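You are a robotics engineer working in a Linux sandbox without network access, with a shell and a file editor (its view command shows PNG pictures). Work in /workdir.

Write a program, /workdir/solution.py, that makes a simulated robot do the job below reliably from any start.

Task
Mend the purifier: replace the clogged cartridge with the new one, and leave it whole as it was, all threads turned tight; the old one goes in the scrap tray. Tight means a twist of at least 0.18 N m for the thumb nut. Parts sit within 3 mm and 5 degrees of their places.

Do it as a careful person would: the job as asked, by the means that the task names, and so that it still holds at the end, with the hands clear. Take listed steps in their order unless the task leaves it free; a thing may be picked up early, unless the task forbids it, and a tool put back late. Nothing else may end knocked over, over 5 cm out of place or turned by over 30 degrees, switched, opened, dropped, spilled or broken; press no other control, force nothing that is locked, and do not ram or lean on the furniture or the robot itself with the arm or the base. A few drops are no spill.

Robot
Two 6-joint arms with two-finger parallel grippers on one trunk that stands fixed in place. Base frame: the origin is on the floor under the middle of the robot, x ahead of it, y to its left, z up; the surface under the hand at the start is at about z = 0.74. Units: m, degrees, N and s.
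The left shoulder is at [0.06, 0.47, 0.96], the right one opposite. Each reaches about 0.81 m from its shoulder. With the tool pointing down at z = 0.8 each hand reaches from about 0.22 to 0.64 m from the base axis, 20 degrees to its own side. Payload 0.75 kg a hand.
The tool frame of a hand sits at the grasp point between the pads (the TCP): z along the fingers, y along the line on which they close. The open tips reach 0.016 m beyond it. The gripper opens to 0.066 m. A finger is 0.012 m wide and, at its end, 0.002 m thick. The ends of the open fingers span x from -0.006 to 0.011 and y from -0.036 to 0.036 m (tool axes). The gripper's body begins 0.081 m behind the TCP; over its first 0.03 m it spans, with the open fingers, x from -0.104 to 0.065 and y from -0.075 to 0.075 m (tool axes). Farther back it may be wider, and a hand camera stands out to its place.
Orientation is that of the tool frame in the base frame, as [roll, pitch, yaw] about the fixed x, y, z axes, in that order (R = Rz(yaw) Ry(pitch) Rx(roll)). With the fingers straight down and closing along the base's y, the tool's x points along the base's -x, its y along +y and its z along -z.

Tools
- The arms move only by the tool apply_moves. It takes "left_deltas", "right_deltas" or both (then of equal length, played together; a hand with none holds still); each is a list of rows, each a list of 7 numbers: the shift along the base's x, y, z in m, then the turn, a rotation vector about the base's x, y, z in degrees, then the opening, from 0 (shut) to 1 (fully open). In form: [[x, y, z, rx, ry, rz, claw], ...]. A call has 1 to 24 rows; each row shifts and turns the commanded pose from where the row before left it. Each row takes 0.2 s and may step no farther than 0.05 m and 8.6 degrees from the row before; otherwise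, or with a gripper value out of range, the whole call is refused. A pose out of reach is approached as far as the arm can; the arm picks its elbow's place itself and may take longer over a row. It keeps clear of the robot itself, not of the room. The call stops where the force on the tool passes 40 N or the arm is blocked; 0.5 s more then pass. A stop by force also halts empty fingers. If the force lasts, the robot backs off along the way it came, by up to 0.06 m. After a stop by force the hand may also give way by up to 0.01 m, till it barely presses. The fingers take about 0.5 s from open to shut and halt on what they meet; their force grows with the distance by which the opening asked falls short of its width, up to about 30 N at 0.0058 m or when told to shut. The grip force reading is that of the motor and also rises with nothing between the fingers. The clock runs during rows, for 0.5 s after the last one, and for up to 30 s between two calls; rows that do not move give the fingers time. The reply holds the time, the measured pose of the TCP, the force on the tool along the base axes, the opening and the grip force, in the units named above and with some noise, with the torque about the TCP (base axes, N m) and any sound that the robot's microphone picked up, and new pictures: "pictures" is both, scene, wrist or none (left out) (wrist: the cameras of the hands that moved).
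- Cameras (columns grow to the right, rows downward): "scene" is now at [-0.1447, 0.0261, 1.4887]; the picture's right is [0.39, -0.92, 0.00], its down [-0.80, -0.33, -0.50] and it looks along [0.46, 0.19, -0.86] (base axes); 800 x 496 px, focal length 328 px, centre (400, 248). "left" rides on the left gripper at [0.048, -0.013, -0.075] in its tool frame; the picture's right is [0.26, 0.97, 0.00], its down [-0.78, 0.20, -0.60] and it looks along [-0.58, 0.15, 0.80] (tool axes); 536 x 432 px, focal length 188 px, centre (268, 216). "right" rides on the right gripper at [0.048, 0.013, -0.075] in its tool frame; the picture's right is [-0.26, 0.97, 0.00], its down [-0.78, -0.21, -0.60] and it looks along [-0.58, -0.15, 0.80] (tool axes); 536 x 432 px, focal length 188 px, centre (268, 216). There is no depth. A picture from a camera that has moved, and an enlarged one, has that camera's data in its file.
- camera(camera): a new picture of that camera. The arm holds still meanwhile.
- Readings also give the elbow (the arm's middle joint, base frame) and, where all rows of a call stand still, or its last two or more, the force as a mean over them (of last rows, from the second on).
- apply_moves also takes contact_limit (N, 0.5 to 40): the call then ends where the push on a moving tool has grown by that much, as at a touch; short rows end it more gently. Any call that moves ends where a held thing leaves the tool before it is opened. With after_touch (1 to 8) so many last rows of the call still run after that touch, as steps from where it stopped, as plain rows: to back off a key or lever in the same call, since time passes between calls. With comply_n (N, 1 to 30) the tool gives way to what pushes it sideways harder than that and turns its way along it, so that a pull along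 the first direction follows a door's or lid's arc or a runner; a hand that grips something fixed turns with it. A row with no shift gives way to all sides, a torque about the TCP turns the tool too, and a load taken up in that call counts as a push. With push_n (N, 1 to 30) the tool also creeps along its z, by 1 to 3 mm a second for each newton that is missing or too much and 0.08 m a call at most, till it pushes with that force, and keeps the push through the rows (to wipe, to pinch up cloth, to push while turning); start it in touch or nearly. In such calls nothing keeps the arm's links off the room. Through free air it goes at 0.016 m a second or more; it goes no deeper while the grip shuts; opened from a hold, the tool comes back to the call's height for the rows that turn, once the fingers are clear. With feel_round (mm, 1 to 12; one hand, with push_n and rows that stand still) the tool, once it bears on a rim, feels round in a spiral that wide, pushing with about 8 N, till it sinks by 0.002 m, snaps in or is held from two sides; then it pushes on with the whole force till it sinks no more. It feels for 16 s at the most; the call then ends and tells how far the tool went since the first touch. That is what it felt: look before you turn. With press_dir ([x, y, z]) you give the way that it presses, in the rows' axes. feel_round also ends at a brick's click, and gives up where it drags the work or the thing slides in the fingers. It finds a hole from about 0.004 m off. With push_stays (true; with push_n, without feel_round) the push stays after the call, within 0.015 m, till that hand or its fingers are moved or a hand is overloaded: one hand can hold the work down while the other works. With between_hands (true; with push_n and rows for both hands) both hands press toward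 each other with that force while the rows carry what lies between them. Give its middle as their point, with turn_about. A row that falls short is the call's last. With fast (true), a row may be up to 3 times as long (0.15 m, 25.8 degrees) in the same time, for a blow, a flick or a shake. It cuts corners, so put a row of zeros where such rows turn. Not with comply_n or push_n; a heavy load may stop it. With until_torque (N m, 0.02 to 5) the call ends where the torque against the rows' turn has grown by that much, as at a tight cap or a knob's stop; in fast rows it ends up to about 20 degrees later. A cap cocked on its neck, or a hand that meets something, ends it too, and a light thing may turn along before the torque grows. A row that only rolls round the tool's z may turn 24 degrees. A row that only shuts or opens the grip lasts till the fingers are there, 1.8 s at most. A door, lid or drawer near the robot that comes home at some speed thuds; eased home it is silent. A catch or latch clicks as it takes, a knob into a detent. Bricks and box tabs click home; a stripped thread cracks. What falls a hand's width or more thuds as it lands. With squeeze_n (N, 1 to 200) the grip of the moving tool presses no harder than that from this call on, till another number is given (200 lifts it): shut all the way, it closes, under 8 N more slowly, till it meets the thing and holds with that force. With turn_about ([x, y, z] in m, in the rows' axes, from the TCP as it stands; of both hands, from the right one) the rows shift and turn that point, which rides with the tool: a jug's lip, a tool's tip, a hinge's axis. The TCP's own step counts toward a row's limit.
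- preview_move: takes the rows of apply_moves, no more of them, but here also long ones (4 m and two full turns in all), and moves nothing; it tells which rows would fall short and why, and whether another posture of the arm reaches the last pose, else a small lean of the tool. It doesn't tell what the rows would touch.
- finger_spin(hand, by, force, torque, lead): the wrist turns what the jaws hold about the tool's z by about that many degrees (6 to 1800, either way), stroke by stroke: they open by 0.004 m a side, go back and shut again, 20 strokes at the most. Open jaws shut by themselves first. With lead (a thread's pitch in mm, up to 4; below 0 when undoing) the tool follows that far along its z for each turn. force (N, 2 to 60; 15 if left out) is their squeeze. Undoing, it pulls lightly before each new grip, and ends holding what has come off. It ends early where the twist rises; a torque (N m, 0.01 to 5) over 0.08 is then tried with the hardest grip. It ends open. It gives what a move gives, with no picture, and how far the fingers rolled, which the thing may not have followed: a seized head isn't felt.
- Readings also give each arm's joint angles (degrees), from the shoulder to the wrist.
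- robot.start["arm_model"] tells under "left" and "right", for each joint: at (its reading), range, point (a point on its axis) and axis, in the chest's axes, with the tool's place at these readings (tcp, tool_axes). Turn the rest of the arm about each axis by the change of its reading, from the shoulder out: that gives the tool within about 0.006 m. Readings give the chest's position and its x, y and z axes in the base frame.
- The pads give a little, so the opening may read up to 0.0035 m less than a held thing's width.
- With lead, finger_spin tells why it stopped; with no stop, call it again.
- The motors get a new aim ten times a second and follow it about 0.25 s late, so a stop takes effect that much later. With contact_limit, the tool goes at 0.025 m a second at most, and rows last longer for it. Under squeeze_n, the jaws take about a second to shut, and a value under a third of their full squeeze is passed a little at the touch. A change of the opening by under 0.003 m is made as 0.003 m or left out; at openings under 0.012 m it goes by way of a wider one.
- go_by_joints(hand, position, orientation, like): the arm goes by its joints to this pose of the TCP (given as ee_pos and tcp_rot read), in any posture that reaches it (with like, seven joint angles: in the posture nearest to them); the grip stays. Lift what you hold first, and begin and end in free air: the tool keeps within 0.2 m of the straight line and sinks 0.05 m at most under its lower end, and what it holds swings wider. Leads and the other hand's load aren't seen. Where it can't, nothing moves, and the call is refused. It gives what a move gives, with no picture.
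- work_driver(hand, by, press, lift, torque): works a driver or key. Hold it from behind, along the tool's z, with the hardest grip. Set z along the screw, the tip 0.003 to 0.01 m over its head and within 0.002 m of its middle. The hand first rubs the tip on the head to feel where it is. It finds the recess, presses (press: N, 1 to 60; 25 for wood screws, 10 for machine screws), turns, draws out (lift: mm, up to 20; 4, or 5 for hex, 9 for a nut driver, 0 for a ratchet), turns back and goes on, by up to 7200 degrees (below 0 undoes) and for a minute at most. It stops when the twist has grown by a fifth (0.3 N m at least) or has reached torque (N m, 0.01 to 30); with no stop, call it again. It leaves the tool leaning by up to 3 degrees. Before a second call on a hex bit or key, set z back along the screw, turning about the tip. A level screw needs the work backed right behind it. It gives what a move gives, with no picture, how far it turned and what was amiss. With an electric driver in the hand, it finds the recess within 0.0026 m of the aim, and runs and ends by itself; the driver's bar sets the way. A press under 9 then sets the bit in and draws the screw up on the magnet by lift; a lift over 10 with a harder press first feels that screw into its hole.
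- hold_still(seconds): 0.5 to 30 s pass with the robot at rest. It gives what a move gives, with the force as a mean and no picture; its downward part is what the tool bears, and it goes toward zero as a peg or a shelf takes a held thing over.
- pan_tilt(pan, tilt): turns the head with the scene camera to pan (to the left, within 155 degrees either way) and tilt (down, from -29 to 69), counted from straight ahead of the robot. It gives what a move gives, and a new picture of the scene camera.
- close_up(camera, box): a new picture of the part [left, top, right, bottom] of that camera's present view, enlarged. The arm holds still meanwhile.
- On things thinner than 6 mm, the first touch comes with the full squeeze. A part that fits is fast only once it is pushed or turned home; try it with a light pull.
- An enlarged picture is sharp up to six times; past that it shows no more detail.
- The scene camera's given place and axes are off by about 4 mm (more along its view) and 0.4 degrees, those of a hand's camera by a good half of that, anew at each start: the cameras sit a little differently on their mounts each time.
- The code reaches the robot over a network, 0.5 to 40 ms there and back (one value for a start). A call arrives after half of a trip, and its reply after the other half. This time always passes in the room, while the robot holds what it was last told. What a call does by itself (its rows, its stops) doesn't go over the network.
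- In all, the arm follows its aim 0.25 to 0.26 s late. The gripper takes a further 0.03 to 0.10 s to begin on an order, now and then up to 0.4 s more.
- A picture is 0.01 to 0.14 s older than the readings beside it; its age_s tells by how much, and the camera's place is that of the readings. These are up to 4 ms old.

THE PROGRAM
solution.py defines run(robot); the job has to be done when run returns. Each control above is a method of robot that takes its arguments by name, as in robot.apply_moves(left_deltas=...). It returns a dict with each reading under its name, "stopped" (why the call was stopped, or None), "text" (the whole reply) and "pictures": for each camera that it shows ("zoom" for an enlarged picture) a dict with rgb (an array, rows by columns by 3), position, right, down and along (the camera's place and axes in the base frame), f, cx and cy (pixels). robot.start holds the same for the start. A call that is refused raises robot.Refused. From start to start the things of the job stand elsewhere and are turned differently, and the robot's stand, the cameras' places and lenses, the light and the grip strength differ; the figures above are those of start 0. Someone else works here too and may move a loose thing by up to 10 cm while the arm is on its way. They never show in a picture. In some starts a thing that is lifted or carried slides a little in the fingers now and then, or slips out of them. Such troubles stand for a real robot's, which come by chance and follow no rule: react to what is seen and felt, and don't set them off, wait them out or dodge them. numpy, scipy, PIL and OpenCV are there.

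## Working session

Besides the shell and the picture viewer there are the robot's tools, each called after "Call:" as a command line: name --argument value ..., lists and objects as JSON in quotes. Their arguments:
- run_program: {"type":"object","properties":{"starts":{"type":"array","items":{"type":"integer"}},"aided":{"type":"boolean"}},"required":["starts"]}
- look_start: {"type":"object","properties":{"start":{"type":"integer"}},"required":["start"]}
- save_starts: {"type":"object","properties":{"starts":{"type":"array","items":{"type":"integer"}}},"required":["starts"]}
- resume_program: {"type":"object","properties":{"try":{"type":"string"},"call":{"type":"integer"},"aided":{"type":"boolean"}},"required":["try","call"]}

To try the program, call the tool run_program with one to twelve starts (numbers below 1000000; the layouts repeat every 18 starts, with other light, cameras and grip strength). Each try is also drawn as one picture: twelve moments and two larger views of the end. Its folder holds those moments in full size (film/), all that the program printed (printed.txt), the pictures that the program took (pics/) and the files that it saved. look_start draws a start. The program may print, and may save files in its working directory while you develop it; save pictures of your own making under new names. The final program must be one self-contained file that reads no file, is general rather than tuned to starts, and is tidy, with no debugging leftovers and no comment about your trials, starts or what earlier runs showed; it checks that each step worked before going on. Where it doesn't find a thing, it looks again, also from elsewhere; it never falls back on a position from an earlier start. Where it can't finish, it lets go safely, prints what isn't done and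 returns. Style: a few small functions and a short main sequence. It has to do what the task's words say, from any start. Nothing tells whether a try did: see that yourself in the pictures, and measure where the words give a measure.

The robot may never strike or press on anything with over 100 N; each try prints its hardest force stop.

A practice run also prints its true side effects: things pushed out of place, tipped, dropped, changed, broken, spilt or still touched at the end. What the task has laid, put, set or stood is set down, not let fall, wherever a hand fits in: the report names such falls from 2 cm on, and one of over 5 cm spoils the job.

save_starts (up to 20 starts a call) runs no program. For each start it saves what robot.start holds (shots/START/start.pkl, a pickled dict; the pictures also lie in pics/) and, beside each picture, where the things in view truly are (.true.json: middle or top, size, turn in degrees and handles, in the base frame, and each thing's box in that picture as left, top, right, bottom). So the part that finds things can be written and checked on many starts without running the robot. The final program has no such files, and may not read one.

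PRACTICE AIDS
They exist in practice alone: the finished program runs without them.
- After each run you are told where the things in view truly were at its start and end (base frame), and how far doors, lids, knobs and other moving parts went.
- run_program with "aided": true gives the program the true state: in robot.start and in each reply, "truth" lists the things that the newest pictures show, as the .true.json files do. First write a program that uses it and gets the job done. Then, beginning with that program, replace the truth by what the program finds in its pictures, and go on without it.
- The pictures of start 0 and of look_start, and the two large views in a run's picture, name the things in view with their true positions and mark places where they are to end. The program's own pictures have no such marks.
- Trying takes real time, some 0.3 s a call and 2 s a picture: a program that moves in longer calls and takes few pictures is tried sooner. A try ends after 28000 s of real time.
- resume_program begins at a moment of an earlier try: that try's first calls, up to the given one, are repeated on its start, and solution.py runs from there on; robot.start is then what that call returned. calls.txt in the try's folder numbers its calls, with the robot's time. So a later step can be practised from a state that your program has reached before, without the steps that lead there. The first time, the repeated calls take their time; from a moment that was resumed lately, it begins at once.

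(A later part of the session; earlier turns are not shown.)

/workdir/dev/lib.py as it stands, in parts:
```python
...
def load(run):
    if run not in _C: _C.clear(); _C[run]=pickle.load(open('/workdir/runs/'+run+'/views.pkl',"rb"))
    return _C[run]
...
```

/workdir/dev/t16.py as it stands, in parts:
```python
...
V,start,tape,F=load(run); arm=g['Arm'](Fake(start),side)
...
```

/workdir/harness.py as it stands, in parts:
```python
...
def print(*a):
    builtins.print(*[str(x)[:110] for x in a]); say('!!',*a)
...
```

```bash
cd /workdir && sed -n 330,800p part3.py; cat harness.py
```

```text
            raise Trouble(f"the {part.name} is not where it was")
    R = grasp_posture(bench, arm, part) if part.lying else R
    for back in (0.016, 0.0):
        arm.go(part.tcp(R) - back * R[:, 2], R, step=0.006)
    take(bench, arm, part)
    rise = ROD + 0.01 - part.seat if on_rod else 0.03
    arm.go(arm.pose[0] + UP * rise, R, step=0.008, touch=True)


def hand_over(bench, giver):
    """Pass a cartridge to the other hand, which takes it by the free end."""
    part, taker = giver.load, bench.other(giver)
    toward = np.array([0.0, giver.sign, 0.0])
    taker.withdraw()
    taker.grip(OPEN)
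    sideways = [tool_axes(-arm.sign * np.pi / 2, np.pi / 2) @ turn(UP * arm.sign * roll)
                for arm, roll in ((giver, -np.pi / 2), (taker, np.pi))]
    R = tool_axes(giver.sign * np.pi / 2) if part.across else sideways[0]
    R = align(R @ part.in_hand[1][:, 2], toward) @ R
    giver.travel(MEETING - toward * part.height / 2 - R @ part.in_hand[0], R)
    part.ride(giver)
    part.flip()
    for back, reach, depth in ((0.11, 0.03, 0.02), (0.06, 0.008, 0.005), (0.032, 0.005, 0.003)):
        R = align(sideways[1][:, 2], -part.axes[:, 2]) @ sideways[1]
        taker.go(part.tcp(R) - back * R[:, 2], R)
        if not see(taker, part, reach, depth, 0.05):
            raise Trouble(f"the {taker.side} hand does not see the {part.name} that it is to take")
    for back in (0.016, 0.0):
        taker.go(part.tcp(R) - back * R[:, 2], R, step=0.006)
    take(bench, taker, part)
    giver.load, part.lean = None, 0.0
    giver.grip(OPEN)
    p, R = giver.pose
    giver.go(p - 0.07 * R[:, 2], R, step=0.012)
    giver.withdraw()


def pass_to(bench, arm, part):
    """Hand a cartridge over till this hand has it by one end."""
    while bench.holder(part) is not arm or part.across:
        hand_over(bench, bench.holder(part))


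def upright(part, R):
    """These tool axes, turned so that the held part stands straight."""
    return align(R @ part.in_hand[1][:, 2], UP) @ R


def lower(arm, foot, R, beyond):
    """Let the load down in short steps till something bears it; how far above this point its foot is then."""
    goal = foot - R @ arm.load.in_hand[0]
    for z in np.arange(arm.pose[0][2] - 0.002, goal[2] - beyond, -0.0035):
        if not arm.move(np.r_[goal[:2], z], R, touch=True) or arm.support > TOUCH:
            break
    return arm.pose[0][2] - goal[2]


def set_down(bench, arm, spot):
    """Stand the load on this spot, let go, and look that it stands."""
    part = arm.load
    R = posture(bench, arm, part, spot + UP * part.hold, part.lean)[1]
    arm.travel(spot + UP * 0.04 - R @ part.in_hand[0], R)
    see_held(arm)
    R = upright(part, R)
    arm.go(spot + UP * 0.011 - R @ part.in_hand[0], R, step=0.007)
    arm.trim(spot, part.in_hand[0])
    lower(arm, spot, R, 0.016)
    let_go(arm)
    part.axes = np.eye(3)
    bench.loose.append(part)
    arm.go(arm.pose[0] - 0.045 * R[:, 2], R, step=0.01)
    if not see(arm, part, 0.008):
        raise Trouble(f"the {part.name} does not stand where it was put")


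def park(bench, part):
    set_down(bench, bench.worker, bench.block.foot + UP * bench.block.height if part is bench.ring else part.spot)


def book_spots(bench):
    booked = []
    for part in (bench.block, bench.housing, bench.nut):
        part.spot = free_spot(bench, bench.worker, part, bench.lean * (part is not bench.nut), booked)
        booked.append(part)


def make_ready(bench, part):
    """Stand a cartridge that lies on its side, or that is out of reach, before the working hand."""
    if not bench.holder(part):
        reach = posture(bench, bench.worker, part, part.foot + UP * part.hold, bench.lean)[0]
        if part in bench.stack or reach > 0 and not part.lying:
            return
        pick(bench, bench.nearest_arm(part.foot), part)
    pass_to(bench, bench.worker, part)
    set_down(bench, bench.worker, free_spot(bench, bench.worker, part, 0.0))


def scrap(bench, part):
    """Stand the old cartridge in the tray, with whichever hand reaches there."""
    arm = bench.nearest_arm(bench.tray)
    pass_to(bench, arm, part)
    for view in wide_views(bench, arm, bench.tray + 0.06 * unit((bench.tray - arm.points[1]) * [1, 1, 0])):
        middle, inside = tray_middle(view)
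        if inside > 0.04:
            bench.tray = middle
            set_down(bench, arm, middle)
            return arm.withdraw()
    raise Trouble("the scrap tray is nowhere to be seen")


def over_rod(bench, R, stages):
    """Bring the load's hole over the rod, down through these heights of its foot; the tool axes for it."""
    arm, part = bench.worker, bench.worker.load
    arm.travel(arm.within_reach(bench.body.foot + UP * (ROD + 0.025) - R @ part.in_hand[0], R), R)
    see_held(arm)
    R = upright(part, R)
    for height, reach in zip(stages, (0.025, 0.004, 0.004)):
        see_purifier(bench, reach)
        arm.go(bench.body.foot + UP * height - R @ part.in_hand[0], R, step=0.006)
    return R


def slide_on(bench, R, entry):
    """Lower the load to its seat; where it catches, lift it a little and try beside that place."""
    arm, part, gap = bench.worker, bench.worker.load, 1.0
    for nudge in NUDGES:
        seat = bench.body.foot + UP * part.seat + nudge
        if gap > entry - part.seat - 0.004:
            arm.trim(seat, part.in_hand[0] + part.in_hand[1][:, 2] * (ROD - entry))
        swing = align(UP, UP - nudge / part.height * (gap < 0.012))
        gap = lower(arm, seat, swing @ R, 0.012)
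        if gap < (0.0055 if part is bench.housing else 0.015):
            return
        arm.move(arm.pose[0] + UP * 0.005, R, touch=True)
        see_held(arm)
        see_purifier(bench)
    raise Trouble(f"the {part.name} does not go down the rod")


def thread(bench, part):
    """Put the held part back on the rod, and look that it sits at its place."""
    arm = bench.worker
    entry = ROD - 0.094 * (part is bench.housing)
    R = over_rod(bench, rod_posture(bench, part, part.lean)[1], (ROD + 0.014, entry + 0.012, entry + 0.006))
    slide_on(bench, R, entry)
    let_go(arm)
    bench.stack.append(part)
    arm.go(arm.pose[0] + UP * max(0.04, TABLE + ROD + 0.025 - arm.pose[0][2]), R, step=0.012)
    see_purifier(bench)
    if not see(arm, part, 0.004) or part.foot[2] > bench.body.foot[2] + part.seat + 0.005:
        raise Trouble(f"the {part.name} does not sit at its place")


def hover_over_nut(bench):
    arm, nut = bench.worker, bench.nut
    R = tool_axes(arm.bearing(nut.foot))
    bench.other(arm).withdraw()
    arm.grip(nut.opening)
    arm.travel(arm.within_reach(nut.tcp(R) + UP * 0.05, R), R)
    see_purifier(bench, 0.025)
    arm.go(nut.tcp(R) + UP * 0.014, R, step=0.008)
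    arm.go(nut.tcp(R), R, step=0.006)


def grip_nut(bench, twist):
    """Roll the open hand to this twist, centre it on the nut and close it."""
    arm, nut = bench.worker, bench.nut
    bench.place_stack()
    if arm.adrift or np.linalg.norm(nut.tcp(arm.pose[1]) - arm.pose[0]) > 0.01:
        hover_over_nut(bench)
    arm.roll(twist - arm.twist)
    see_purifier(bench)
    if see(arm, nut, 0.004):
        nut.lift = (nut.lift + nut.foot[2] - 0.001 - bench.body.foot[2] - nut.seat) / 2
        bench.place_stack()
    R = tool_axes(arm.bearing(nut.foot) + np.radians(twist))
    if np.linalg.norm(nut.tcp(R) - arm.pose[0]) > 0.002:
        arm.move(nut.tcp(R), R)
    arm.trim(nut.foot, nut.pad)
    shut_on(arm, nut)


def comes_away(arm):
    """Pull lightly on what the fingers hold: true if it follows, else the hand eases back."""
    p, R = arm.pose
    for rise in np.arange(0.002, 0.013, 0.002):
        arm.move(p + UP * rise, R, touch=True)
        if arm.support < -7.0:
            break
        if arm.pose[0][2] > p[2] + 0.0055:
            return True
    arm.move(p, R, touch=True)
    return False


def unscrew(bench):
    """Turn the nut off, stroke by stroke, till it follows a light pull."""
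    arm, nut = bench.worker, bench.nut
    for _ in range(16):
        grip_nut(bench, -STROKE)
        nut.sit_in(arm)
        arm.roll(2 * STROKE)
        nut.lift += LEAD
        if nut.lift > 0.0055 and comes_away(arm) and arm.width > nut.width - 0.006:
            arm.load = nut
            return bench.stack.remove(nut)
        arm.grip(nut.opening)
    raise Trouble("the thumb nut does not come off")


def start_nut(bench, nut):
    """Set the held nut on the rod's tip and turn it till its thread holds against a light pull."""
    arm = bench.worker
    for nudge in NUDGES[:7]:
        R = over_rod(bench, tool_axes(arm.bearing(bench.body.foot) + np.radians(STROKE)), (ROD + 0.012, ROD + 0.005))
        arm.trim(bench.body.foot + nudge, nut.in_hand[0])
        lower(arm, bench.body.foot + UP * ROD + nudge, R, 0.012)
        arm.roll(-STROKE - arm.twist, step=12)
        if not comes_away(arm):
            let_go(arm)
            nut.lift = 0.007
            return bench.stack.append(nut)
    raise Trouble("the thumb nut does not take the thread")


def tighten(bench):
    """Run the nut down, slowly near its seat, and turn on till the wrist reads well over the twist asked."""
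    arm, nut = bench.worker, bench.nut
    for _ in range(16):
        grip_nut(bench, STROKE)
        stopped = not arm.roll(-STROKE - arm.twist, step=3 if nut.lift < 0.0035 else 15, until_torque=0.2)
        for _ in range(10):
            if arm.torque > TIGHT or not stopped and arm.torque < 0.12:
                break
            arm.roll(-1.5)
        tight = arm.torque > TIGHT
        nut.lift -= LEAD * (not stopped)
        arm.grip(nut.opening)
        if tight and nut.lift > 0.005:
            raise Trouble("the thumb nut jams above its seat")
        if tight:
            return
    raise Trouble("the thumb nut does not get tight")


def carry(bench, part, deliver):
    """Take a part from wherever it is now, unless a hand has it already, and deliver it."""
    if part is bench.nut and part in bench.stack:
        unscrew(bench)
    if part is bench.new:
        make_ready(bench, part)
    if not bench.holder(part):
        pick(bench, bench.nearest_arm(part.foot) if part is bench.old and part in bench.loose else bench.worker, part)
    deliver(bench, part)


def back_off(bench, arm):
    """After a mishap: note where a lost load must have gone, and get the hand clear."""
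    if arm.lost_load:
        part = arm.load
        let_go(arm)
        on_rod = np.linalg.norm((part.foot - bench.body.foot)[:2]) < 0.008 and part.foot[2] < TABLE + ROD
        (bench.stack if on_rod else bench.loose).append(part)
        part.foot, part.axes = np.r_[part.foot[:2], TABLE], np.eye(3)
    if not arm.load and arm.claw < 0.5:
        arm.grip(max(0.045, arm.width + 0.012))
    p, R = arm.pose
    if p[2] < 1.0 and R[2, 2] < -0.7:
        arm.move(p + UP * 0.05, R, step=0.012, touch=True)
    elif R[2, 2] > -0.7 and not arm.load:
        arm.move(p - 0.05 * R[:, 2], R, step=0.012, touch=True)


def persist(bench, part, step):
    """Run a step; after a mishap, look for its part again and start the step anew."""
    for attempt in range(5):
        try:
            if attempt:
                for arm in bench.arms:
                    back_off(bench, arm)
                if part in bench.loose:
                    find(bench, part)
                elif attempt > 1 and bench.worker:
                    find(bench, bench.body)
            return step()
        except (Trouble, bench.robot.Refused) as trouble:
            print("Mishap:", trouble)
    raise Trouble("the mishaps go on")


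def clear_hands(bench):
    """Stand whatever a hand still holds on the table, and take both hands away."""
    for arm in bench.arms:
        try:
            if arm.load:
                back_off(bench, arm)
            if arm.load:
                set_down(bench, arm, free_spot(bench, arm, arm.load, arm.load.lean))
        except (Trouble, bench.robot.Refused) as trouble:
            print("Mishap:", trouble)
        try:
            back_off(bench, arm)
            arm.withdraw()
        except (Trouble, bench.robot.Refused) as trouble:
            print("Mishap:", trouble)


def steps(bench):
    """The job as a list of steps: what each is, the part that it concerns, and how it is done."""
    def moving(words, parts, deliver):
        return [(words.format(part.name), part, partial(carry, bench, part, deliver)) for part in parts]

    return [("look the table over", None, partial(survey, bench)),
            ("stand the new cartridge ready", bench.new, partial(make_ready, bench, bench.new)),
            ("find room for the parts", None, partial(book_spots, bench)),
            *moving("take the {} off", (bench.nut, bench.housing, bench.block, bench.ring), park),
            *moving("put the {} in the scrap tray", (bench.old,), scrap),
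            *moving("put the {} on", (bench.new, bench.ring, bench.block, bench.housing), thread),
            *moving("start the {} on its thread", (bench.nut,), start_nut),
            ("turn the thumb nut tight", bench.nut, partial(tighten, bench))]


def run(robot):
    bench = Bench(robot)
    todo = steps(bench)
    try:
        while todo:
            persist(bench, *todo[0][1:])
            todo.pop(0)
    except Trouble:
        print("Not done:", "; ".join(step[0] for step in todo))
    clear_hands(bench)


import pickle, json, time, os, traceback, builtins
np.set_printoptions(precision=4,suppress=True,linewidth=190)
OUT=open('out.txt','w')
def say(*a):
    builtins.print(*a,file=OUT); OUT.flush()
def print(*a):
    builtins.print(*[str(x)[:110] for x in a]); say('!!',*a)
class Spy:
    def __init__(s,robot,tape=None):
        s.r=robot; s.Refused=robot.Refused; s.n=0; s.old=tape or []; s.start=s.old[0][2] if tape else robot.start
        s.truth=s.start.get('truth'); s.tape=[('start',{},s.start)]; s.cpu=time.process_time()
    def __getattr__(s,name):
        def f(**kw):
            cpu=time.process_time()-s.cpu; s.n+=1
            if s.n<len(s.old):
                assert s.old[s.n][0]==name,(s.n,name,s.old[s.n][0]); r=s.old[s.n][2]
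            else: r=getattr(s.r,name)(**kw)
            s.tape.append((name,kw,r)); s.cpu=time.process_time()
            if r.get('truth'): s.truth=r['truth']
            side=kw.get('hand') or ('left' if 'left_deltas' in kw else 'right' if 'right_deltas' in kw else None)
            slow=f'cpu={cpu:.1f}' if cpu>1.5 else ''
            if side:
                extra=r['text'].split('clock:')[0].strip(); arm=ARMS[side]
                opts={k:v for k,v in kw.items() if 'deltas' not in k and k!='hand'}
                q=np.radians(r[side+'_joint angles'])[JOINTS]; p=np.array(r[side+'_ee_pos']); p=(p+arm.fk(q+arm.offsets)[0]-arm.fk(q)[0]-[0,0,TABLE])*1000
                say(f"   #{s.n} t={r['clock']} {side[0]} p={p.round(1).tolist()} F={r[side+'_wrist_force']} Mz={r[side+'_moment'][2]} j4={r[side+'_joint angles'][3]} j7={r[side+'_joint angles'][6]} w={r[side+'_width']}",opts or '',(r['stopped'] or '').split(' (the readings')[0],extra if extra not in('done','') else '',[(k,v) for k,v in r.items() if k!='text' and isinstance(v,(str,list)) and not k.startswith(('left','right','chest','stopped','truth','head'))] or '',slow)
            else: say(f"   #{s.n} {name}",slow)
            return r
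        return f
VIEWS=[]; ARMS={}; FITS=[]
_init=View.__init__
def _view(s,arm,pic):
    _init(s,arm,pic); s.n=arm.robot.n
    VIEWS.append(dict(n=s.n,side=arm.side,pic=pic,width=arm.width,offsets=arm.offsets.copy(),eye=arm.eye.copy(),read=s.read,truth=arm.robot.truth))
View.__init__=_view
_ainit=Arm.__init__
def _arm(s,robot,side): ARMS[side]=s; _ainit(s,robot,side)
Arm.__init__=_arm
mm=lambda v:(np.asarray(v)*1000).round(1).tolist()
_fit=fit; QUIET=[0]
def fit(view,shape,p,R=np.eye(3),reach=0.01,depth=0.003,tilt=0.001,cover=None):
    out=_fit(view,shape,p,R,reach,depth,tilt,cover)
    FITS.append(dict(n=view.n,shape=(shape.solids,shape.rims,shape.sides),p=p,R=R,args=(reach,depth,tilt),cover=cover and ((cover[0].solids,cover[0].rims,cover[0].sides),cover[1],cover[2]),out=out))
    if not QUIET[0]: say(f'      fit@{view.n} q={out[0]:.2f} moved={mm(out[1]-p)} at={mm(out[1]-[0,0,TABLE])} axis={mm(out[2][:,2])}')
    return out
def _wrap(name,show=False,quiet=False):
    f=globals()[name]
    def g(*a,**k):
        if not quiet: say(f'> {name}',*[getattr(x,'name',None) or getattr(x,'side','') if isinstance(x,(Part,Arm)) else '' for x in a])
        QUIET[0]+=quiet
        try: r=f(*a,**k)
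        finally: QUIET[0]-=quiet
        if show: say(f'< {name}',show(r,*a))
        return r
    globals()[name]=g
def tru(name):
    return [(t['name'],t.get('centre'),t.get('yaw'),t.get('tilt')) for t in ARMS['left'].robot.truth or [] if t['name'] in name]
for _n in 'find_tray survey pick hand_over set_down scrap thread unscrew start_nut tighten back_off hover_over_nut'.split(): _wrap(_n)
_wrap('comes_away',lambda r,a:r)
_wrap('see_held',lambda r,a:(mm(a.load.in_hand[0]),mm(a.load.in_hand[1][:,2])))
_wrap('find',lambda r,b,p:(p.foot,p.axes[:,2]))
_wrap('fit_whole',lambda r,v,n:(v.n,round(r[0],2),r[1],r[2][:,2]),True)
_wrap('calibrate',lambda r,b,a:(r[0],np.degrees(a.offsets)))
_wrap('calibrate_camera',lambda r,a:(mm(a.eye-a.given_eye)))
_wrap('free_spot',lambda r,b,*_:(r,np.degrees(b.lean)))
_wrap('tray_middle',lambda r,v:r)
_wrap('lower',lambda r,a,foot,*_:(mm(r),mm(foot-[0,0,TABLE]),mm(a.load.in_hand[0])))
_wrap('over_rod',lambda r,b,*_:(mm(b.worker.pose[0]+b.worker.pose[1]@b.worker.load.in_hand[0]-b.body.foot),tru(('thumb nut','new cartridge','purifier base'))))
_wrap('take',lambda r,b,a,p:(mm(p.in_hand[0]),mm(p.in_hand[1][:,2])))
_wrap('grip_nut',lambda r,b,t:(mm(b.worker.pose[0]-b.nut.tcp(b.worker.pose[1])),mm(b.nut.lift),tru(('thumb nut','purifier base'))))
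_run=run
def run(robot):
    tape=None
    if os.path.exists('/workdir/resume.txt'):
        name,n=open('/workdir/resume.txt').read().split(); tape=pickle.load(open(f'/workdir/runs/{name}/views.pkl','rb'))[2][:int(n)+1]
    robot=Spy(robot,tape)
    try: _run(robot)
    except Exception: say(traceback.format_exc()); print('ERR',traceback.format_exc()[-100:])
    finally: pickle.dump((VIEWS,robot.start,robot.tape,FITS),open('views.pkl','wb'))
```

```bash
cd /workdir && cat dev/lib.py dev/ed.py dev/t14.py dev/log.sh dev/drift.py dev/gaps.py; ls runs | tail -20; nproc; free -g
```

```text
import sys, pickle, numpy as np, cv2
sys.path.insert(0,'/workdir/dev')
from util import tile
np.set_printoptions(precision=4,suppress=True,linewidth=170)
def source(*parts):
    g={}
    exec(compile(''.join(open('/workdir/'+p).read() for p in parts),'sol','exec'),g)
    return g
class Fake:
    def __init__(s,start): s.start=start
class Lazy(dict):
    def __getitem__(s,n):
        v=dict.__getitem__(s,n); g=s.g
        a=g['Arm'](Fake(s.start),v['side']); a.offsets=v['offsets']; a.eye=v['eye']; a.read=v['read']; a.width=v['width']
        w=g['View'](a,v['pic']); w.truth=v['truth']; w.n=v['n']; return w
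_C={}
def load(run):
    if run not in _C: _C.clear(); _C[run]=pickle.load(open('/workdir/runs/'+run+'/views.pkl',"rb"))
    return _C[run]
def views(g,run):
    V,start=load(run)[:2]; out=Lazy({v['n']:v for v in V}); out.g=g; out.start=start
    return out,start
def overlay(g,w,items,s=2):
    im=cv2.resize(w.rgb,None,fx=s,fy=s,interpolation=cv2.INTER_CUBIC)
    for it,col in zip(items,[(255,0,0),(0,255,0),(255,0,255),(0,255,255),(255,255,0)]*3):
        X,uv,n=g['trace'](w,*it)
        for u in uv: cv2.circle(im,(int((u[0]+.5)*s),int((u[1]+.5)*s)),1,col,-1)
    cv2.putText(im,str(getattr(w,'n','')),(5,25),0,0.8,(255,255,0),2)
    return im
def shape_of(g,s):
    return g['Shape'](*[1000*np.array(x) for x in s])
def fits(run):
    return load(run)[3]
def shrunk(g,w,k):
    import copy
    v=copy.copy(w); v.rgb=cv2.resize(w.rgb,None,fx=1/k,fy=1/k,interpolation=cv2.INTER_AREA); v.f=w.f/k; v.centre=(w.centre+.5)/k-.5
    v.log=np.log(cv2.GaussianBlur(v.rgb.astype(np.float32),(0,0),1.0)+15); v.slopes=[cv2.Sobel(v.log,-1,*o)/8 for o in ((1,0),(0,1))]
    return v
def sub(path, old, new, n=1):
    s=open(path).read(); assert s.count(old)==n,(path,old[:60],s.count(old)); open(path,'w').write(s.replace(old,new))
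def cut(path, start, end, new):
    s=open(path).read(); a=s.index(start); b=s.index(end,a) if end else len(s); open(path,'w').write(s[:a]+new+s[b:])
from lib import *
import glob
g=source('part1.py','part2.py'); globals().update({k:v for k,v in g.items() if k[0]!='_'})
for run in sorted(glob.glob('/workdir/runs/012*')):
    run=run.split('/')[-1]; W,start=views(g,run); F=fits(run); T=[t for t in start['truth'] if t['name']=='purifier base'][0]['centre']
    fs=[f for f in F if len(f['shape'][1])==2 and f['args'][0]==0.025 and f['args'][1]==0.005][:12]; o=[]
    for f in fs:
        r=fit(W[f['n']],FOOT,f['p'],np.eye(3),0.025,0.02,0.05); true=np.linalg.norm(r[1][:2]-T[:2])<0.05
        o.append(('T' if true else 'f')+'%.2f/%.2f'%(f['out'][0],r[0]))
    print(run[-3:],*o)
    ns=[];o=[]
    for l in open('/workdir/runs/'+run+'/out.txt'):
        if l.startswith('> calibrate '): first=True
        if l.startswith('< fit_whole') and first:
            n=int(l[13:].split(',')[0]); first=False; v=W[n]
            rs=[fit_whole(v,np.r_[np.array(T[:2])+d,.74])[0] for d in ([0,0],[.02,.01],[-.01,-.02])]
            o.append(l.split('(')[2][:4]+'>'+'/'.join('%.2f'%q for q in rs))
    print('    ',*o)
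#!/bin/bash
# log.sh RUN FROM TO
sed -n "$2,$3p" /workdir/runs/$1/out.txt | grep -v -E '^   #[0-9]+ (close_up|camera) *$' | sed -E 's/np.float64//g; s/ +$//; s/, /,/g; s/^ +//; s/purifier base/pb/g; s/thumb nut/nut/g' | cut -c1-${4:-200}
# drift.py RUN... : where the purifier moved, by phase (aided runs)
from lib import *
import re
for run in sys.argv[1:]:
    V,start,tape,F=pickle.load(open('/workdir/runs/'+run+'/views.pkl','rb')); ph={}; cur=''
    for l in open('/workdir/runs/'+run+'/out.txt'):
        if l.startswith('> ') and l.split()[1] in 'survey pick hand_over set_down scrap thread unscrew start_nut tighten back_off'.split(): cur=l.split()[1][:6]+':'+l.split()[-1][:4]
        m=re.match(r'   #(\d+)',l)
        if m: ph[int(m[1])]=cur
    last=None; out=[]
    for i,(n,kw,r) in enumerate(tape):
        for t in r.get('truth') or []:
            if t['name']=='purifier base':
                c=np.r_[np.array(t['centre'][:2])*1000,t['yaw']]
                if last is None: last=c
                if np.abs(c-last).max()>=2.5: out.append(f"{i}{ph.get(i)}{(c-last).round().astype(int).tolist()}".replace(' ','')); last=c
    print(run[9:],*out)
import re,sys
for run in sys.argv[1:]:
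    L=open('/workdir/runs/'+run+'/out.txt').read().replace('np.float64','').replace('np.float32','').split('\n'); ctx=''; out=[]
    for l in L:
        if l.startswith('< calibrate_camera'): out.append('cam'+re.sub(r'(\d\.\d\d)\d+',r'\1',l[19:]).replace(' ',''))
        if l.startswith(('> thread','> set_down','> start_nut')): ctx=l.split()[1][:3]+(l.split()[2][:3] if 'thread' in l else '')
        elif l.startswith('< lower'): out.append(ctx+':'+l[9:].split(',')[0])
    print(run[9:],*out)
010_start2
010_start3
010_start5
010_start6
010_start7
011_start3
011_start4
011_start7
012_start108
012_start109
012_start110
012_start111
012_start112
012_start113
012_start114
012_start115
012_start116
012_start117
012_start118
012_start119
2
               total        used        free      shared  buff/cache   available
Mem:               3           0           2           0           0           3
Swap:              0           0           0
```

```bash
cd /workdir && grep -n '^> \(tighten\|start_nut\|unscrew\)' runs/012_start109/out.txt; n=$(grep -n '^> start_nut' runs/012_start109/out.txt | head -1 | cut -d: -f1); bash dev/log.sh 012_start109 $n $((n+175)) 210
```

```text
183:> unscrew 
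802:> start_nut  thumb nut
830:> tighten 
> start_nut  nut
> over_rod
#538 t=662.7 l p=[333.9,278.9,188.1] F=[1.4,-0.2,-4.6] Mz=-0.01 j4=116.2 j7=2.1 w=0.0268
#539 t=668.0 l p=[349.6,40.9,185.5] F=[-3.6,5.5,-1.6] Mz=0.0 j4=64.9 j7=159.5 w=0.0268
#540 t=668.8 l p=[349.7,40.8,185.6] F=[-3.0,6.3,-1.7] Mz=0.01 j4=64.9 j7=159.5 w=0.0268
> see_held left
fit@541 q=0.56 moved=[-0.2,0.8,2.3] at=[349.9,39.7,167.0] axis=[-7.5,14.0,999.9]
< see_held ([2.4,-0.1,18.5],[-7.5,4.4,-1000.0])
fit@542 q=0.63 moved=[1.5,1.3,-0.6] at=[352.1,40.3,0.3] axis=[-0.4,-2.5,1000.0]
#543 t=670.5 l p=[351.9,40.6,173.6] F=[-1.7,1.9,-0.5] Mz=-0.04 j4=64.9 j7=160.0 w=0.0268
fit@544 q=0.64 moved=[0.3,0.4,-0.4] at=[352.4,40.3,-0.1] axis=[-0.8,-2.2,1000.0]
#545 t=671.9 l p=[349.4,43.5,163.3] F=[0.0,-0.4,1.6] Mz=0.02 j4=66.6 j7=159.8 w=0.0268
< over_rod ([-2.4,1.4,144.9],[('pb',[0.351,0.033,0.811],-126.0,0),('new cartridge',[0.357,0.039,0.8],-42.0,180),('nut',[0.354,0.042,0.892],-50.0,1)])
#546 t=672.8 l p=[350.2,43.7,161.3] F=[-3.5,4.6,2.0] Mz=0.0 j4=66.5 j7=159.5 w=0.0268
#547 t=673.7 l p=[351.4,42.3,160.3] F=[-2.4,3.5,0.4] Mz=-0.01 j4=66.5 j7=159.3 w=0.0268
> lower left
#548 t=674.6 l p=[351.8,41.6,158.7] F=[-2.4,1.7,7.6] Mz=-0.04 j4=66.5 j7=159.5 w=0.0268
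< lower (-1.8,[352.3,40.0,141.9],[2.4,-0.1,18.5])
#549 t=680.0 l p=[347.3,38.7,157.3] F=[-4.0,3.8,9.9] Mz=0.03 j4=66.4 j7=-122.0 w=0.0268
#550 t=681.1 l p=[348.1,40.0,157.2] F=[-3.2,4.8,7.6] Mz=0.03 j4=66.6 j7=-157.4 w=0.0268
> comes_away left
#551 t=682.0 l p=[347.5,40.6,157.6] F=[-4.6,6.7,-15.6] Mz=0.02 j4=66.4 j7=-157.6 w=0.0268
#552 t=683.0 l p=[347.7,40.4,157.5] F=[0.6,-2.5,2.1] Mz=-0.02 j4=66.4 j7=-157.5 w=0.0268
< comes_away False
#553 t=683.9 l p=[348.5,38.9,157.4] F=[2.9,-4.6,-0.1] Mz=-0.02 j4=66.4 j7=-157.4 w=0.0429
> tighten
> grip_nut
#554 t=687.3 l p=[349.0,40.4,155.8] F=[0.4,-0.8,-1.5] Mz=0.02 j4=66.9 j7=157.7 w=0.0429
fit@555 q=0.62 moved=[-3.0,0.7,-0.1] at=[349.2,40.7,-0.1] axis=[0.3,-1.9,1000.0]
fit@556 q=0.61 moved=[0.0,-0.3,0.1] at=[349.3,40.1,139.0] axis=[-0.4,0.3,1000.0]
#557 t=688.9 l p=[350.5,37.7,159.4] F=[1.9,-2.1,-1.1] Mz=-0.01 j4=66.8 j7=159.9 w=0.0429
#558 t=689.8 l p=[349.6,40.4,160.8] F=[0.5,-1.2,-2.1] Mz=0.03 j4=66.7 j7=160.0 w=0.0429
#559 t=690.7 l p=[349.2,40.5,161.3] F=[2.5,-5.1,-0.3] Mz=-0.01 j4=66.7 j7=160.0 w=0.0266
< grip_nut ([-0.1,0.1,1.4],6.6,[('pb',[0.348,0.033,0.811],-129.0,0),('nut',[0.353,0.039,0.886],-9.0,0)])
#560 t=695.7 l p=[345.9,39.7,161.8] F=[-1.7,1.7,-0.1] Mz=0.0 j4=66.6 j7=-157.4 w=0.0262 {'until_torque': 0.2}
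#561 t=696.6 l p=[348.6,41.4,162.3] F=[1.1,-1.2,-0.5] Mz=0.03 j4=66.6 j7=-157.8 w=0.0433
> grip_nut
#562 t=699.9 l p=[350.2,39.9,163.1] F=[2.1,-1.7,-1.0] Mz=0.01 j4=66.5 j7=157.4 w=0.0433
fit@563 q=0.58 moved=[-5.3,2.1,0.4] at=[343.9,42.6,0.3] axis=[-0.1,-5.3,1000.0]
fit@564 q=0.65 moved=[0.1,0.6,0.7] at=[344.0,42.5,138.5] axis=[-0.4,0.1,1000.0]
#565 t=701.5 l p=[344.8,44.2,157.0] F=[3.3,-5.3,-0.4] Mz=0.01 j4=69.6 j7=159.7 w=0.0433
#566 t=702.4 l p=[344.2,42.3,157.1] F=[3.3,-5.0,-1.1] Mz=0.01 j4=69.6 j7=159.9 w=0.0433
#567 t=703.4 l p=[343.8,42.3,157.2] F=[0.6,0.6,-1.5] Mz=0.0 j4=69.6 j7=160.1 w=0.0268
< grip_nut ([-0.1,0.4,-1.9],5.3,[('pb',[0.342,0.036,0.811],-137.0,0),('nut',[0.348,0.042,0.885],36.0,0)])
#568 t=708.3 l p=[340.2,41.8,156.8] F=[0.4,-0.7,2.1] Mz=0.03 j4=69.6 j7=-157.5 w=0.0268 {'until_torque': 0.2}
#569 t=709.2 l p=[341.1,41.7,157.2] F=[0.0,-0.8,-1.3] Mz=0.03 j4=69.6 j7=-157.6 w=0.0428
> grip_nut
#570 t=712.5 l p=[343.8,39.8,160.0] F=[3.1,-4.9,0.0] Mz=0.01 j4=69.2 j7=157.1 w=0.0428
fit@571 q=0.61 moved=[-4.6,2.1,-0.4] at=[339.3,44.0,-0.1] axis=[-2.0,-3.6,1000.0]
fit@572 q=0.63 moved=[0.5,0.1,1.3] at=[339.6,43.7,137.5] axis=[0.0,0.2,1000.0]
#573 t=714.1 l p=[339.1,43.3,157.1] F=[2.3,-2.9,-1.1] Mz=-0.04 j4=70.2 j7=160.1 w=0.0428
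#574 t=715.5 l p=[339.1,43.5,157.2] F=[4.8,-6.8,-0.3] Mz=0.02 j4=70.3 j7=160.1 w=0.0266
< grip_nut ([-0.0,-0.0,-0.6],4.4,[('pb',[0.337,0.038,0.811],-142.0,0),('nut',[0.343,0.043,0.884],78.0,0)])
#575 t=720.5 l p=[334.7,44.9,157.2] F=[0.3,-2.5,-0.1] Mz=0.0 j4=70.7 j7=-157.5 w=0.0262 {'until_torque': 0.2}
#576 t=721.4 l p=[335.2,44.5,157.4] F=[2.1,-2.6,-0.5] Mz=-0.02 j4=70.7 j7=-157.6 w=0.0432
> grip_nut
#577 t=724.7 l p=[337.4,43.1,159.0] F=[4.8,-5.5,-0.9] Mz=-0.02 j4=70.5 j7=157.3 w=0.0432
fit@578 q=0.62 moved=[-4.2,2.3,0.1] at=[334.9,45.8,0.1] axis=[-2.0,-3.6,1000.0]
fit@579 q=0.63 moved=[0.4,0.5,0.8] at=[335.0,45.9,136.2] axis=[-0.1,0.1,1000.0]
#580 t=726.3 l p=[334.8,45.3,156.8] F=[4.3,-6.5,0.3] Mz=-0.03 j4=72.4 j7=159.8 w=0.0432
#581 t=727.5 l p=[334.4,45.6,157.0] F=[2.3,-2.5,-0.7] Mz=-0.02 j4=72.4 j7=159.8 w=0.0268
< grip_nut ([-0.2,0.3,0.3],3.2,[('pb',[0.332,0.041,0.811],-149.0,0),('nut',[0.339,0.045,0.883],126.0,0)])
#582 t=732.8 l p=[334.6,47.5,157.4] F=[-1.5,4.0,-6.9] Mz=0.05 j4=72.3 j7=88.8 w=0.0268 {'until_torque': 0.2}
#583 t=738.1 l p=[334.6,47.4,157.2] F=[-0.7,1.4,-4.0] Mz=0.07 j4=71.7 j7=16.7 w=0.0268 {'until_torque': 0.2}
#584 t=743.4 l p=[331.3,46.6,157.0] F=[-1.8,2.0,-0.6] Mz=0.07 j4=71.4 j7=-54.7 w=0.0268 {'until_torque': 0.2}
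#585 t=748.8 l p=[331.2,46.7,156.9] F=[-0.5,-0.8,0.3] Mz=0.05 j4=72.4 j7=-126.5 w=0.0268 {'until_torque': 0.2}
#586 t=751.3 l p=[331.7,46.4,157.1] F=[-1.6,2.4,0.0] Mz=0.05 j4=72.4 j7=-156.5 w=0.0268 {'until_torque': 0.2}
#587 t=752.2 l p=[332.4,44.7,157.2] F=[-0.4,0.4,-2.3] Mz=0.01 j4=72.4 j7=-157.1 w=0.0428
> grip_nut
#588 t=755.5 l p=[333.8,44.2,157.9] F=[2.8,-5.8,-0.5] Mz=0.04 j4=72.4 j7=157.3 w=0.0428
fit@589 q=0.59 moved=[-3.0,3.2,0.3] at=[331.6,48.5,0.3] axis=[-5.1,-0.6,1000.0]
fit@590 q=0.59 moved=[0.8,0.3,0.1] at=[331.7,48.8,134.6] axis=[-0.4,-0.4,1000.0]
#591 t=757.1 l p=[331.6,47.4,156.5] F=[2.8,-4.7,-1.0] Mz=-0.01 j4=73.6 j7=160.1 w=0.0428
#592 t=758.1 l p=[330.4,49.2,156.4] F=[3.6,-4.9,-0.7] Mz=-0.02 j4=73.9 j7=160.6 w=0.0428
#593 t=759.0 l p=[331.0,48.2,156.4] F=[3.2,-5.7,-0.3] Mz=0.01 j4=73.9 j7=160.7 w=0.0428
#594 t=760.4 l p=[331.2,48.3,156.5] F=[2.3,-3.8,-0.9] Mz=-0.01 j4=73.9 j7=160.5 w=0.0266
< grip_nut ([0.2,-0.2,1.0],1.7,[('pb',[0.329,0.044,0.811],-151.0,0),('nut',[0.335,0.048,0.882],168.0,0)])
#595 t=765.8 l p=[331.2,51.0,157.5] F=[-1.7,3.9,-7.4] Mz=0.03 j4=73.8 j7=89.4 w=0.0266 {'until_torque': 0.2}
#596 t=771.1 l p=[332.6,51.8,156.6] F=[-0.9,2.3,-3.2] Mz=0.05 j4=73.1 j7=17.9 w=0.0262 {'until_torque': 0.2}
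#597 t=776.4 l p=[332.1,51.0,156.8] F=[1.1,-0.4,-0.7] Mz=0.05 j4=73.0 j7=-52.5 w=0.0262 {'until_torque': 0.2}
#598 t=781.7 l p=[332.1,50.9,156.8] F=[1.8,-1.6,0.6] Mz=0.02 j4=73.6 j7=-124.0 w=0.0262 {'until_torque': 0.2}
#599 t=784.4 l p=[332.4,51.2,156.8] F=[1.3,-0.3,-0.4] Mz=0.02 j4=73.8 j7=-157.0 w=0.0262 {'until_torque': 0.2}
#600 t=785.4 l p=[330.8,50.2,156.8] F=[1.1,-1.7,-1.2] Mz=0.0 j4=73.8 j7=-157.3 w=0.0432
> grip_nut
#601 t=788.7 l p=[330.0,47.5,155.9] F=[2.5,-4.1,-1.1] Mz=-0.04 j4=74.0 j7=157.1 w=0.0432
fit@602 q=0.59 moved=[1.6,4.4,-0.1] at=[332.5,52.9,0.2] axis=[-4.3,-1.1,1000.0]
fit@603 q=0.57 moved=[0.3,0.8,0.8] at=[332.3,53.6,133.7] axis=[0.1,0.1,1000.0]
#604 t=790.3 l p=[329.9,52.5,153.6] F=[3.9,-6.0,-0.1] Mz=-0.02 j4=75.4 j7=159.8 w=0.0432
#605 t=791.2 l p=[331.1,53.4,153.7] F=[0.7,-1.3,-2.0] Mz=0.03 j4=75.5 j7=159.8 w=0.0432
#606 t=792.1 l p=[331.8,52.6,153.5] F=[0.9,-2.0,-0.4] Mz=0.0 j4=75.5 j7=160.0 w=0.0432
#607 t=793.6 l p=[332.1,52.8,153.6] F=[0.3,-0.3,-1.0] Mz=0.02 j4=75.6 j7=160.2 w=0.0268
< grip_nut ([0.2,-0.0,-0.6],0.5,[('pb',[0.33,0.048,0.811],-146.0,0),('nut',[0.336,0.052,0.88],-144.0,0)])
#608 t=798.9 l p=[332.3,53.0,153.6] F=[0.8,-2.6,-1.7] Mz=0.01 j4=75.6 j7=88.9 w=0.0268 {'until_torque': 0.2}
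#609 t=804.2 l p=[328.9,54.0,153.7] F=[-3.0,1.4,-3.4] Mz=0.01 j4=75.1 j7=17.3 w=0.0268 {'until_torque': 0.2}
#610 t=809.6 l p=[328.2,53.6,153.5] F=[-3.0,3.2,-2.3] Mz=0.08 j4=74.9 j7=-53.5 w=0.0268 {'until_torque': 0.2}
#611 t=814.9 l p=[328.3,53.5,153.6] F=[-3.5,4.3,-1.7] Mz=0.08 j4=75.2 j7=-124.5 w=0.0268 {'until_torque': 0.2}
#612 t=819.6 l p=[330.9,54.5,153.5] F=[-1.0,0.9,0.4] Mz=0.29 j4=75.4 j7=-155.9 w=0.0268 {'until_torque': 0.2}
#613 t=820.3 l p=[331.7,54.7,153.1] F=[0.6,-1.2,-0.4] Mz=0.21 j4=75.4 j7=-158.0 w=0.0268
#614 t=821.0 l p=[331.7,54.7,153.1] F=[-0.2,-1.7,0.4] Mz=0.25 j4=75.4 j7=-158.9 w=0.0268
#615 t=821.8 l p=[331.7,54.7,153.1] F=[0.4,-0.4,0.4] Mz=0.29 j4=75.4 j7=-160.6 w=0.0268
#616 t=822.5 l p=[331.7,54.7,153.1] F=[-0.3,-0.1,-0.2] Mz=0.32 j4=75.4 j7=-161.9 w=0.0268
#617 t=823.4 l p=[331.9,54.5,153.3] F=[0.7,-0.9,-1.3] Mz=-0.02 j4=75.4 j7=-163.9 w=0.0428
> back_off  left
#618 t=825.6 l p=[332.4,53.6,207.4] F=[0.0,-0.2,-2.4] Mz=0.02 j4=69.1 j7=-164.0 w=0.0428
#619 t=830.9 l p=[297.0,244.6,289.9] F=[2.4,-3.0,0.6] Mz=-0.04 j4=102.6 j7=-28.8 w=0.0428
#620 t=834.4 l p=[278.1,341.4,328.7] F=[3.6,-1.9,1.3] Mz=0.01 j4=109.3 j7=32.4 w=0.0428
> back_off  right
```

```bash
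cd /workdir && ls runs | sed 's/_start.*//' | uniq -c | tr '\n' ' '; grep -l finger_spin runs/*/calls.txt | head; cat dev/t17.py dev/t16.py; python - <<'E'
import pickle,numpy as np
s=pickle.load(open('/workdir/shots/0/start.pkl','rb'))
m=s['arm_model']['left']
for k,v in m.items(): print(k,v)
E
```

```text
      1 002       1 003       4 004       2 005       1 006       1 007       2 008      12 009       6 010       3 011      12 012 runs/007_start7/calls.txt
from lib import *
g=source('part1.py','part2.py')
for run in sys.argv[1:]:
    V,start,tape,F=load(run); o=[]
    for i in range(1,len(tape)):
        n,kw,r=tape[i]
        if n=='go_by_joints': o.append(f'A{i}{kw["hand"][0]}')
        if r.get('stopped'): o.append(f'STOP{i}')
        if n!='apply_moves': continue
        side='left' if 'left_deltas' in kw else 'right'
        prev=[t[2] for t in tape[:i] if side+'_joint angles' in t[2]][-1]
        d=np.subtract(r[side+'_joint angles'],prev[side+'_joint angles'])
        if abs(d[6])>300 and r[side+'_width']>.04: o.append(f'{i}:{d[0]:.1f}/{d[4]:.1f}/{d[5]:.1f}')
    print(run[-3:],*o)
from lib import *
g=source('part1.py','part2.py'); run,side,a,b=sys.argv[1],sys.argv[2],int(sys.argv[3]),int(sys.argv[4])
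V,start,tape,F=load(run); arm=g['Arm'](Fake(start),side)
for i in range(a,b):
    n,kw,r=tape[i]
    if n!='apply_moves': continue
    arm.note(r); p,R,J=arm.fk(arm.read); tau=J.T@np.r_[r[side+'_wrist_force'],r[side+'_moment']]
    print(i,'q',np.degrees(arm.read).round(2),'tau',tau.round(2),r[side+'_width'])
at [21.46, -0.86, 0.0, 100.64, 0.07, 81.01, 21.37]
range [[-175.0, 175.0], [-104.0, 70.0], [0.0, 0.0], [2.0, 178.0], [-175.0, 175.0], [-105.0, 126.0], [-175.0, 175.0]]
point [[0.06, 0.47, -0.048], [0.06, 0.47, 0.0], [0.06, 0.47, 0.0], [0.1112, 0.4499, 0.3009], [0.2947, 0.3778, 0.2669], [0.3864, 0.3417, 0.2499], [0.385, 0.3421, 0.1452]]
axis [[0.0, 0.0, -1.0], [0.3658, 0.9307, 0.0], [0.0, 0.0, 0.0], [0.3658, 0.9307, 0.0], [-0.9172, 0.3605, 0.1698], [0.3656, 0.9308, -0.0012], [0.0132, -0.0039, 0.9999]]
slides [False, False, False, False, False, False, False]
tcp [0.3838, 0.3425, 0.0502]
tool_axes [[-0.9999, 0.0005, 0.0124], [0.0005, 1.0, 0.0039], [-0.0124, 0.0039, -0.9999]]
```

```bash
cd /workdir && grep -n finger_spin runs/007_start7/calls.txt | head; ls runs/007_start7 runs/012_start109; grep -n -B3 -A6 "'by'" runs/007_start7/out.txt | cut -c1-330 | head -60; python dev/t16.py 012_start109 left 553 590
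```

```text
16:16 87.9 s finger_spin
18:18 164.5 s finger_spin
20:20 281.8 s finger_spin
22:22 373.5 s finger_spin
runs/007_start7:
calls.txt
film
film.png
out.txt
pics
printed.txt
solution.py
views.pkl

runs/012_start109:
calls.txt
film
film.png
out.txt
pics
printed.txt
solution.py
views.pkl
553 q [  56.35   36.81   66.42    0.56   75.73 -157.33] tau [ 0.08 -0.21 -1.35  0.05 -1.   -0.02] 0.0429
554 q [ 56.19  36.71  66.91   0.63  75.39 157.69] tau [ 0.04  0.62  0.09  0.06 -0.28  0.02] 0.0429
557 q [ 56.13  36.36  66.83   0.88  74.73 159.96] tau [-0.21  0.54 -0.28 -0.13 -0.41 -0.01] 0.0429
558 q [ 56.03  36.27  66.72   0.92  75.7  160.06] tau [ 0.1   0.93  0.19  0.04 -0.34  0.03] 0.0429
559 q [ 56.07  36.25  66.66   0.89  75.87 160.01] tau [ 0.4   0.   -1.23  0.24 -0.94 -0.01] 0.0266
560 q [  56.48   36.22   66.61    0.73   76.29 -157.44] tau [ 0.26  0.08  0.54  0.03  0.35 -0.  ] 0.0262
561 q [  56.14   36.16   66.63    0.7    76.24 -157.78] tau [-0.16  0.26 -0.19 -0.01 -0.23  0.03] 0.0433
562 q [ 55.92  36.06  66.64   1.14  75.66 157.4 ] tau [-0.43  0.32 -0.44 -0.19 -0.56  0.01] 0.0433
565 q [ 56.24  35.02  69.66   0.91  73.79 159.74] tau [ 0.08 -0.1  -1.5   0.1  -1.15  0.01] 0.0433
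566 q [ 56.42  35.04  69.62   0.92  73.49 159.92] tau [-0.02  0.28 -1.23  0.04 -1.09  0.01] 0.0433
567 q [ 56.51  35.03  69.61   0.78  73.56 160.15] tau [-0.43  0.61  0.32 -0.16 -0.13 -0.  ] 0.0268
568 q [  57.     35.03   69.71    0.41   73.87 -157.56] tau [-0.01 -0.9  -0.6  -0.25  0.07  0.02] 0.0268
569 q [  56.92   34.96   69.74    0.42   73.67 -157.66] tau [ 0.19  0.74  0.31  0.1  -0.01  0.03] 0.0428
570 q [ 56.53  34.94  69.23   1.11  73.52 157.09] tau [ 0.03 -0.25 -1.48 -0.03 -1.05  0.01] 0.0428
573 q [ 56.82  34.67  70.28   0.93  73.74 160.02] tau [-0.15  0.19 -0.84 -0.1  -0.87 -0.04] 0.0428
574 q [ 56.81  34.63  70.33   0.93  73.73 160.11] tau [-0.2  -0.31 -2.15 -0.1  -1.59  0.02] 0.0266
575 q [  57.29   34.41   70.7     0.53   74.31 -157.5 ] tau [ 0.56  0.09 -0.41 -0.01 -0.27 -0.  ] 0.0262
576 q [  57.3    34.39   70.69    0.45   74.15 -157.57] tau [-0.17  0.14 -0.68 -0.02 -0.57 -0.02] 0.0432
577 q [ 56.95  34.36  70.42   1.03  73.85 157.32] tau [-0.53  0.13 -1.61 -0.17 -1.32 -0.02] 0.0432
580 q [ 57.15  33.49  72.4    0.79  72.33 159.87] tau [-0.03 -0.57 -2.19 -0.06 -1.47 -0.03] 0.0432
581 q [ 57.15  33.47  72.38   0.85  72.48 159.85] tau [-0.28  0.08 -0.8  -0.17 -0.73 -0.02] 0.0268
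582 q [56.96 33.47 72.32  1.   73.03 88.83] tau [-0.51  3.63  3.05 -0.16  0.71  0.05] 0.0268
583 q [57.06 33.85 71.69  0.76 73.77 16.7 ] tau [-0.15  1.91  1.38 -0.15  0.09  0.07] 0.0268
584 q [ 57.59  34.01  71.46   0.3   74.33 -54.74] tau [ 0.16  0.41  0.85 -0.04  0.46  0.07] 0.0268
585 q [  57.66   33.48   72.4     0.12   73.22 -126.53] tau [0.38 0.13 0.1  0.05 0.22 0.05] 0.0268
586 q [  57.58   33.4    72.49    0.27   72.96 -156.45] tau [-0.01  0.19  0.82 -0.13  0.58  0.05] 0.0268
587 q [  57.58   33.35   72.55    0.37   72.38 -157.09] tau [ 0.05  1.06  0.69  0.04 -0.02  0.01] 0.0428
588 q [ 57.26  33.39  72.36   0.95  72.31 157.34] tau [ 0.34 -0.01 -1.51  0.17 -1.14  0.04] 0.0428
```

```bash
cd /workdir && python dev/t17.py 012_start109 012_start115 012_start114 012_start108 012_start117 012_start113; sed -n 14,24p runs/007_start7/calls.txt; grep -n -A12 '^> spin\|finger_spin\|#16 ' runs/007_start7/out.txt | cut -c1-260 | head -40
```

```text
109 A2l A4r 123:0.0/-0.2/-0.2 133:0.0/0.0/0.1 142:0.0/-0.4/-0.1 151:0.2/-0.1/-0.1 161:-0.1/-0.3/0.1 171:0.0/-0.2/0.0 554:-0.1/0.1/-0.3 562:-0.2/0.5/-0.6 570:-0.4/0.7/-0.2 577:-0.4/0.5/-0.3 588:-0.2/0.5/-0.2 601:0.0/0.5/-0.9
115 A2l A4r 65:0.2/0.0/-0.1 75:0.1/0.0/0.0 85:0.2/-0.3/-0.1 95:0.1/-0.1/0.2 103:0.1/-0.2/-0.4 113:0.0/-0.2/-0.6 493:0.0/0.2/0.4 502:0.0/0.5/0.4 512:-0.1/0.4/-0.1 518:0.0/0.2/0.1 531:-0.2/0.4/0.0 545:-0.3/0.4/-0.1 557:0.1/0.1/0.5 STOP564 A575l
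114 A2r A4l 141:0.0/0.1/-0.2 150:-0.3/0.2/0.1 160:0.0/0.1/0.0 168:0.0/0.1/-0.3 178:-0.1/0.3/-0.1 188:-0.1/0.2/0.2 198:-0.1/0.2/0.0 655:0.0/0.0/0.3 663:0.0/-0.2/-0.1 673:0.0/-0.1/0.4 683:-0.1/-0.2/-0.3 717:0.2/-0.4/-0.4 731:0.4/-0.4/0.4 STOP742 A750r
108 A2l A4r 144:-0.1/-0.4/-0.1 153:0.1/-0.3/0.1 162:-0.1/-0.2/-0.1 172:0.1/-0.4/-0.2 182:0.0/-0.4/-0.5 191:0.0/-0.4/0.1 200:-0.1/-0.4/0.1 599:0.1/0.2/0.3 607:-0.2/0.4/0.1 616:-0.1/0.3/0.0 626:0.0/0.4/-0.3 636:-0.2/0.3/0.1 649:-0.2/0.5/-0.4 662:0.0/0.6/0.4 STOP673 A686l
117 A2r A4l 147:0.3/0.2/0.0 157:-0.1/0.2/-0.1 163:0.0/0.2/-0.2 172:0.3/0.5/-0.3 179:0.1/0.5/0.1 189:-0.1/0.4/-0.6 610:0.1/-0.2/0.3 617:0.1/-0.3/-0.4 626:0.4/-0.2/0.3 640:0.1/-0.6/0.5 654:0.5/-0.4/0.1 667:0.1/-0.4/-0.2
113 A2l A4r 95:0.3/0.2/-0.3 104:0.0/-0.1/-0.1 113:0.3/0.0/-0.3 123:0.0/-0.3/-0.4 132:0.0/0.1/-0.2 144:-0.1/-0.2/0.0 540:0.0/0.0/0.5 547:-0.1/0.3/0.1 557:-0.1/0.4/0.4 567:0.0/0.2/0.4 580:0.0/0.5/0.5 593:0.0/0.1/0.4
14 13.2 s apply_moves
15 13.2 s close_up
16 87.9 s finger_spin
17 87.9 s close_up
18 164.5 s finger_spin
19 164.5 s close_up
20 281.8 s finger_spin
21 281.8 s close_up
22 373.5 s finger_spin
23 373.5 s close_up
24 375.4 s apply_moves
22:   #16 finger_spin t=87.9 l p=[0.4024, 0.0823, 0.8956] F=[0.6, -1.3, -0.2] w=0.0655 g=0.0   
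23-clock: 87.9
24-left_ee_pos: [0.4024, 0.0823, 0.8956]
25-left_tcp_rot: [-178.5, 2.0, -82.8]
26-left_wrist_force: [0.6, -1.3, -0.2]
27-left_mean force: [-0.08, -0.2, -0.02]
28-left_moment: [0.08, 0.04, -0.02]
29-left_width: 0.0655
30-left_grasp_force: 0.0
31-left_joint angles: [49.5, 37.0, 0.0, 66.2, -2.4, 77.6, 147.1]
32-left_elbow: [0.2079, 0.297, 1.1639]
33-right_ee_pos: [0.2463, -0.3525, 1.0537]
34-right_tcp_rot: [179.6, 0.1, 179.9]
--
47:   #18 finger_spin t=164.5 l p=[0.4019, 0.0852, 0.8926] F=[1.3, -0.9, 0.5] w=0.0658 g=0.0   
48-clock: 164.5
49-left_ee_pos: [0.4019, 0.0852, 0.8926]
50-left_tcp_rot: [-179.1, 2.6, -84.9]
51-left_wrist_force: [1.3, -0.9, 0.5]
52-left_mean force: [0.29, -0.57, -0.07]
53-left_moment: [0.06, 0.04, -0.01]
54-left_width: 0.0658
55-left_grasp_force: 0.0
56-left_joint angles: [49.2, 37.2, 0.0, 66.5, -2.3, 77.9, 144.8]
57-left_elbow: [0.2091, 0.297, 1.1631]
58-right_ee_pos: [0.2463, -0.3525, 1.0537]
59-right_tcp_rot: [179.6, 0.1, 179.9]
--
72:   #20 finger_spin t=281.8 l p=[0.4033, 0.0829, 0.8875] F=[3.2, -4.7, -0.1] w=0.0658 g=0.0   
73-clock: 281.8
74-left_ee_pos: [0.4033, 0.0829, 0.8875]
75-left_tcp_rot: [178.1, 1.5, -161.2]
76-left_wrist_force: [3.2, -4.7, -0.1]
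77-left_mean force: [2.68, -3.23, 0.35]
78-left_moment: [0.09, 0.11, -0.01]
79-left_width: 0.0658
80-left_grasp_force: 0.0
81-left_joint angles: [49.2, 37.7, 0.0, 66.5, -2.1, 77.0, 68.4]
82-left_elbow: [0.211, 0.295, 1.161]
83-right_ee_pos: [0.2463, -0.3525, 1.0537]
```

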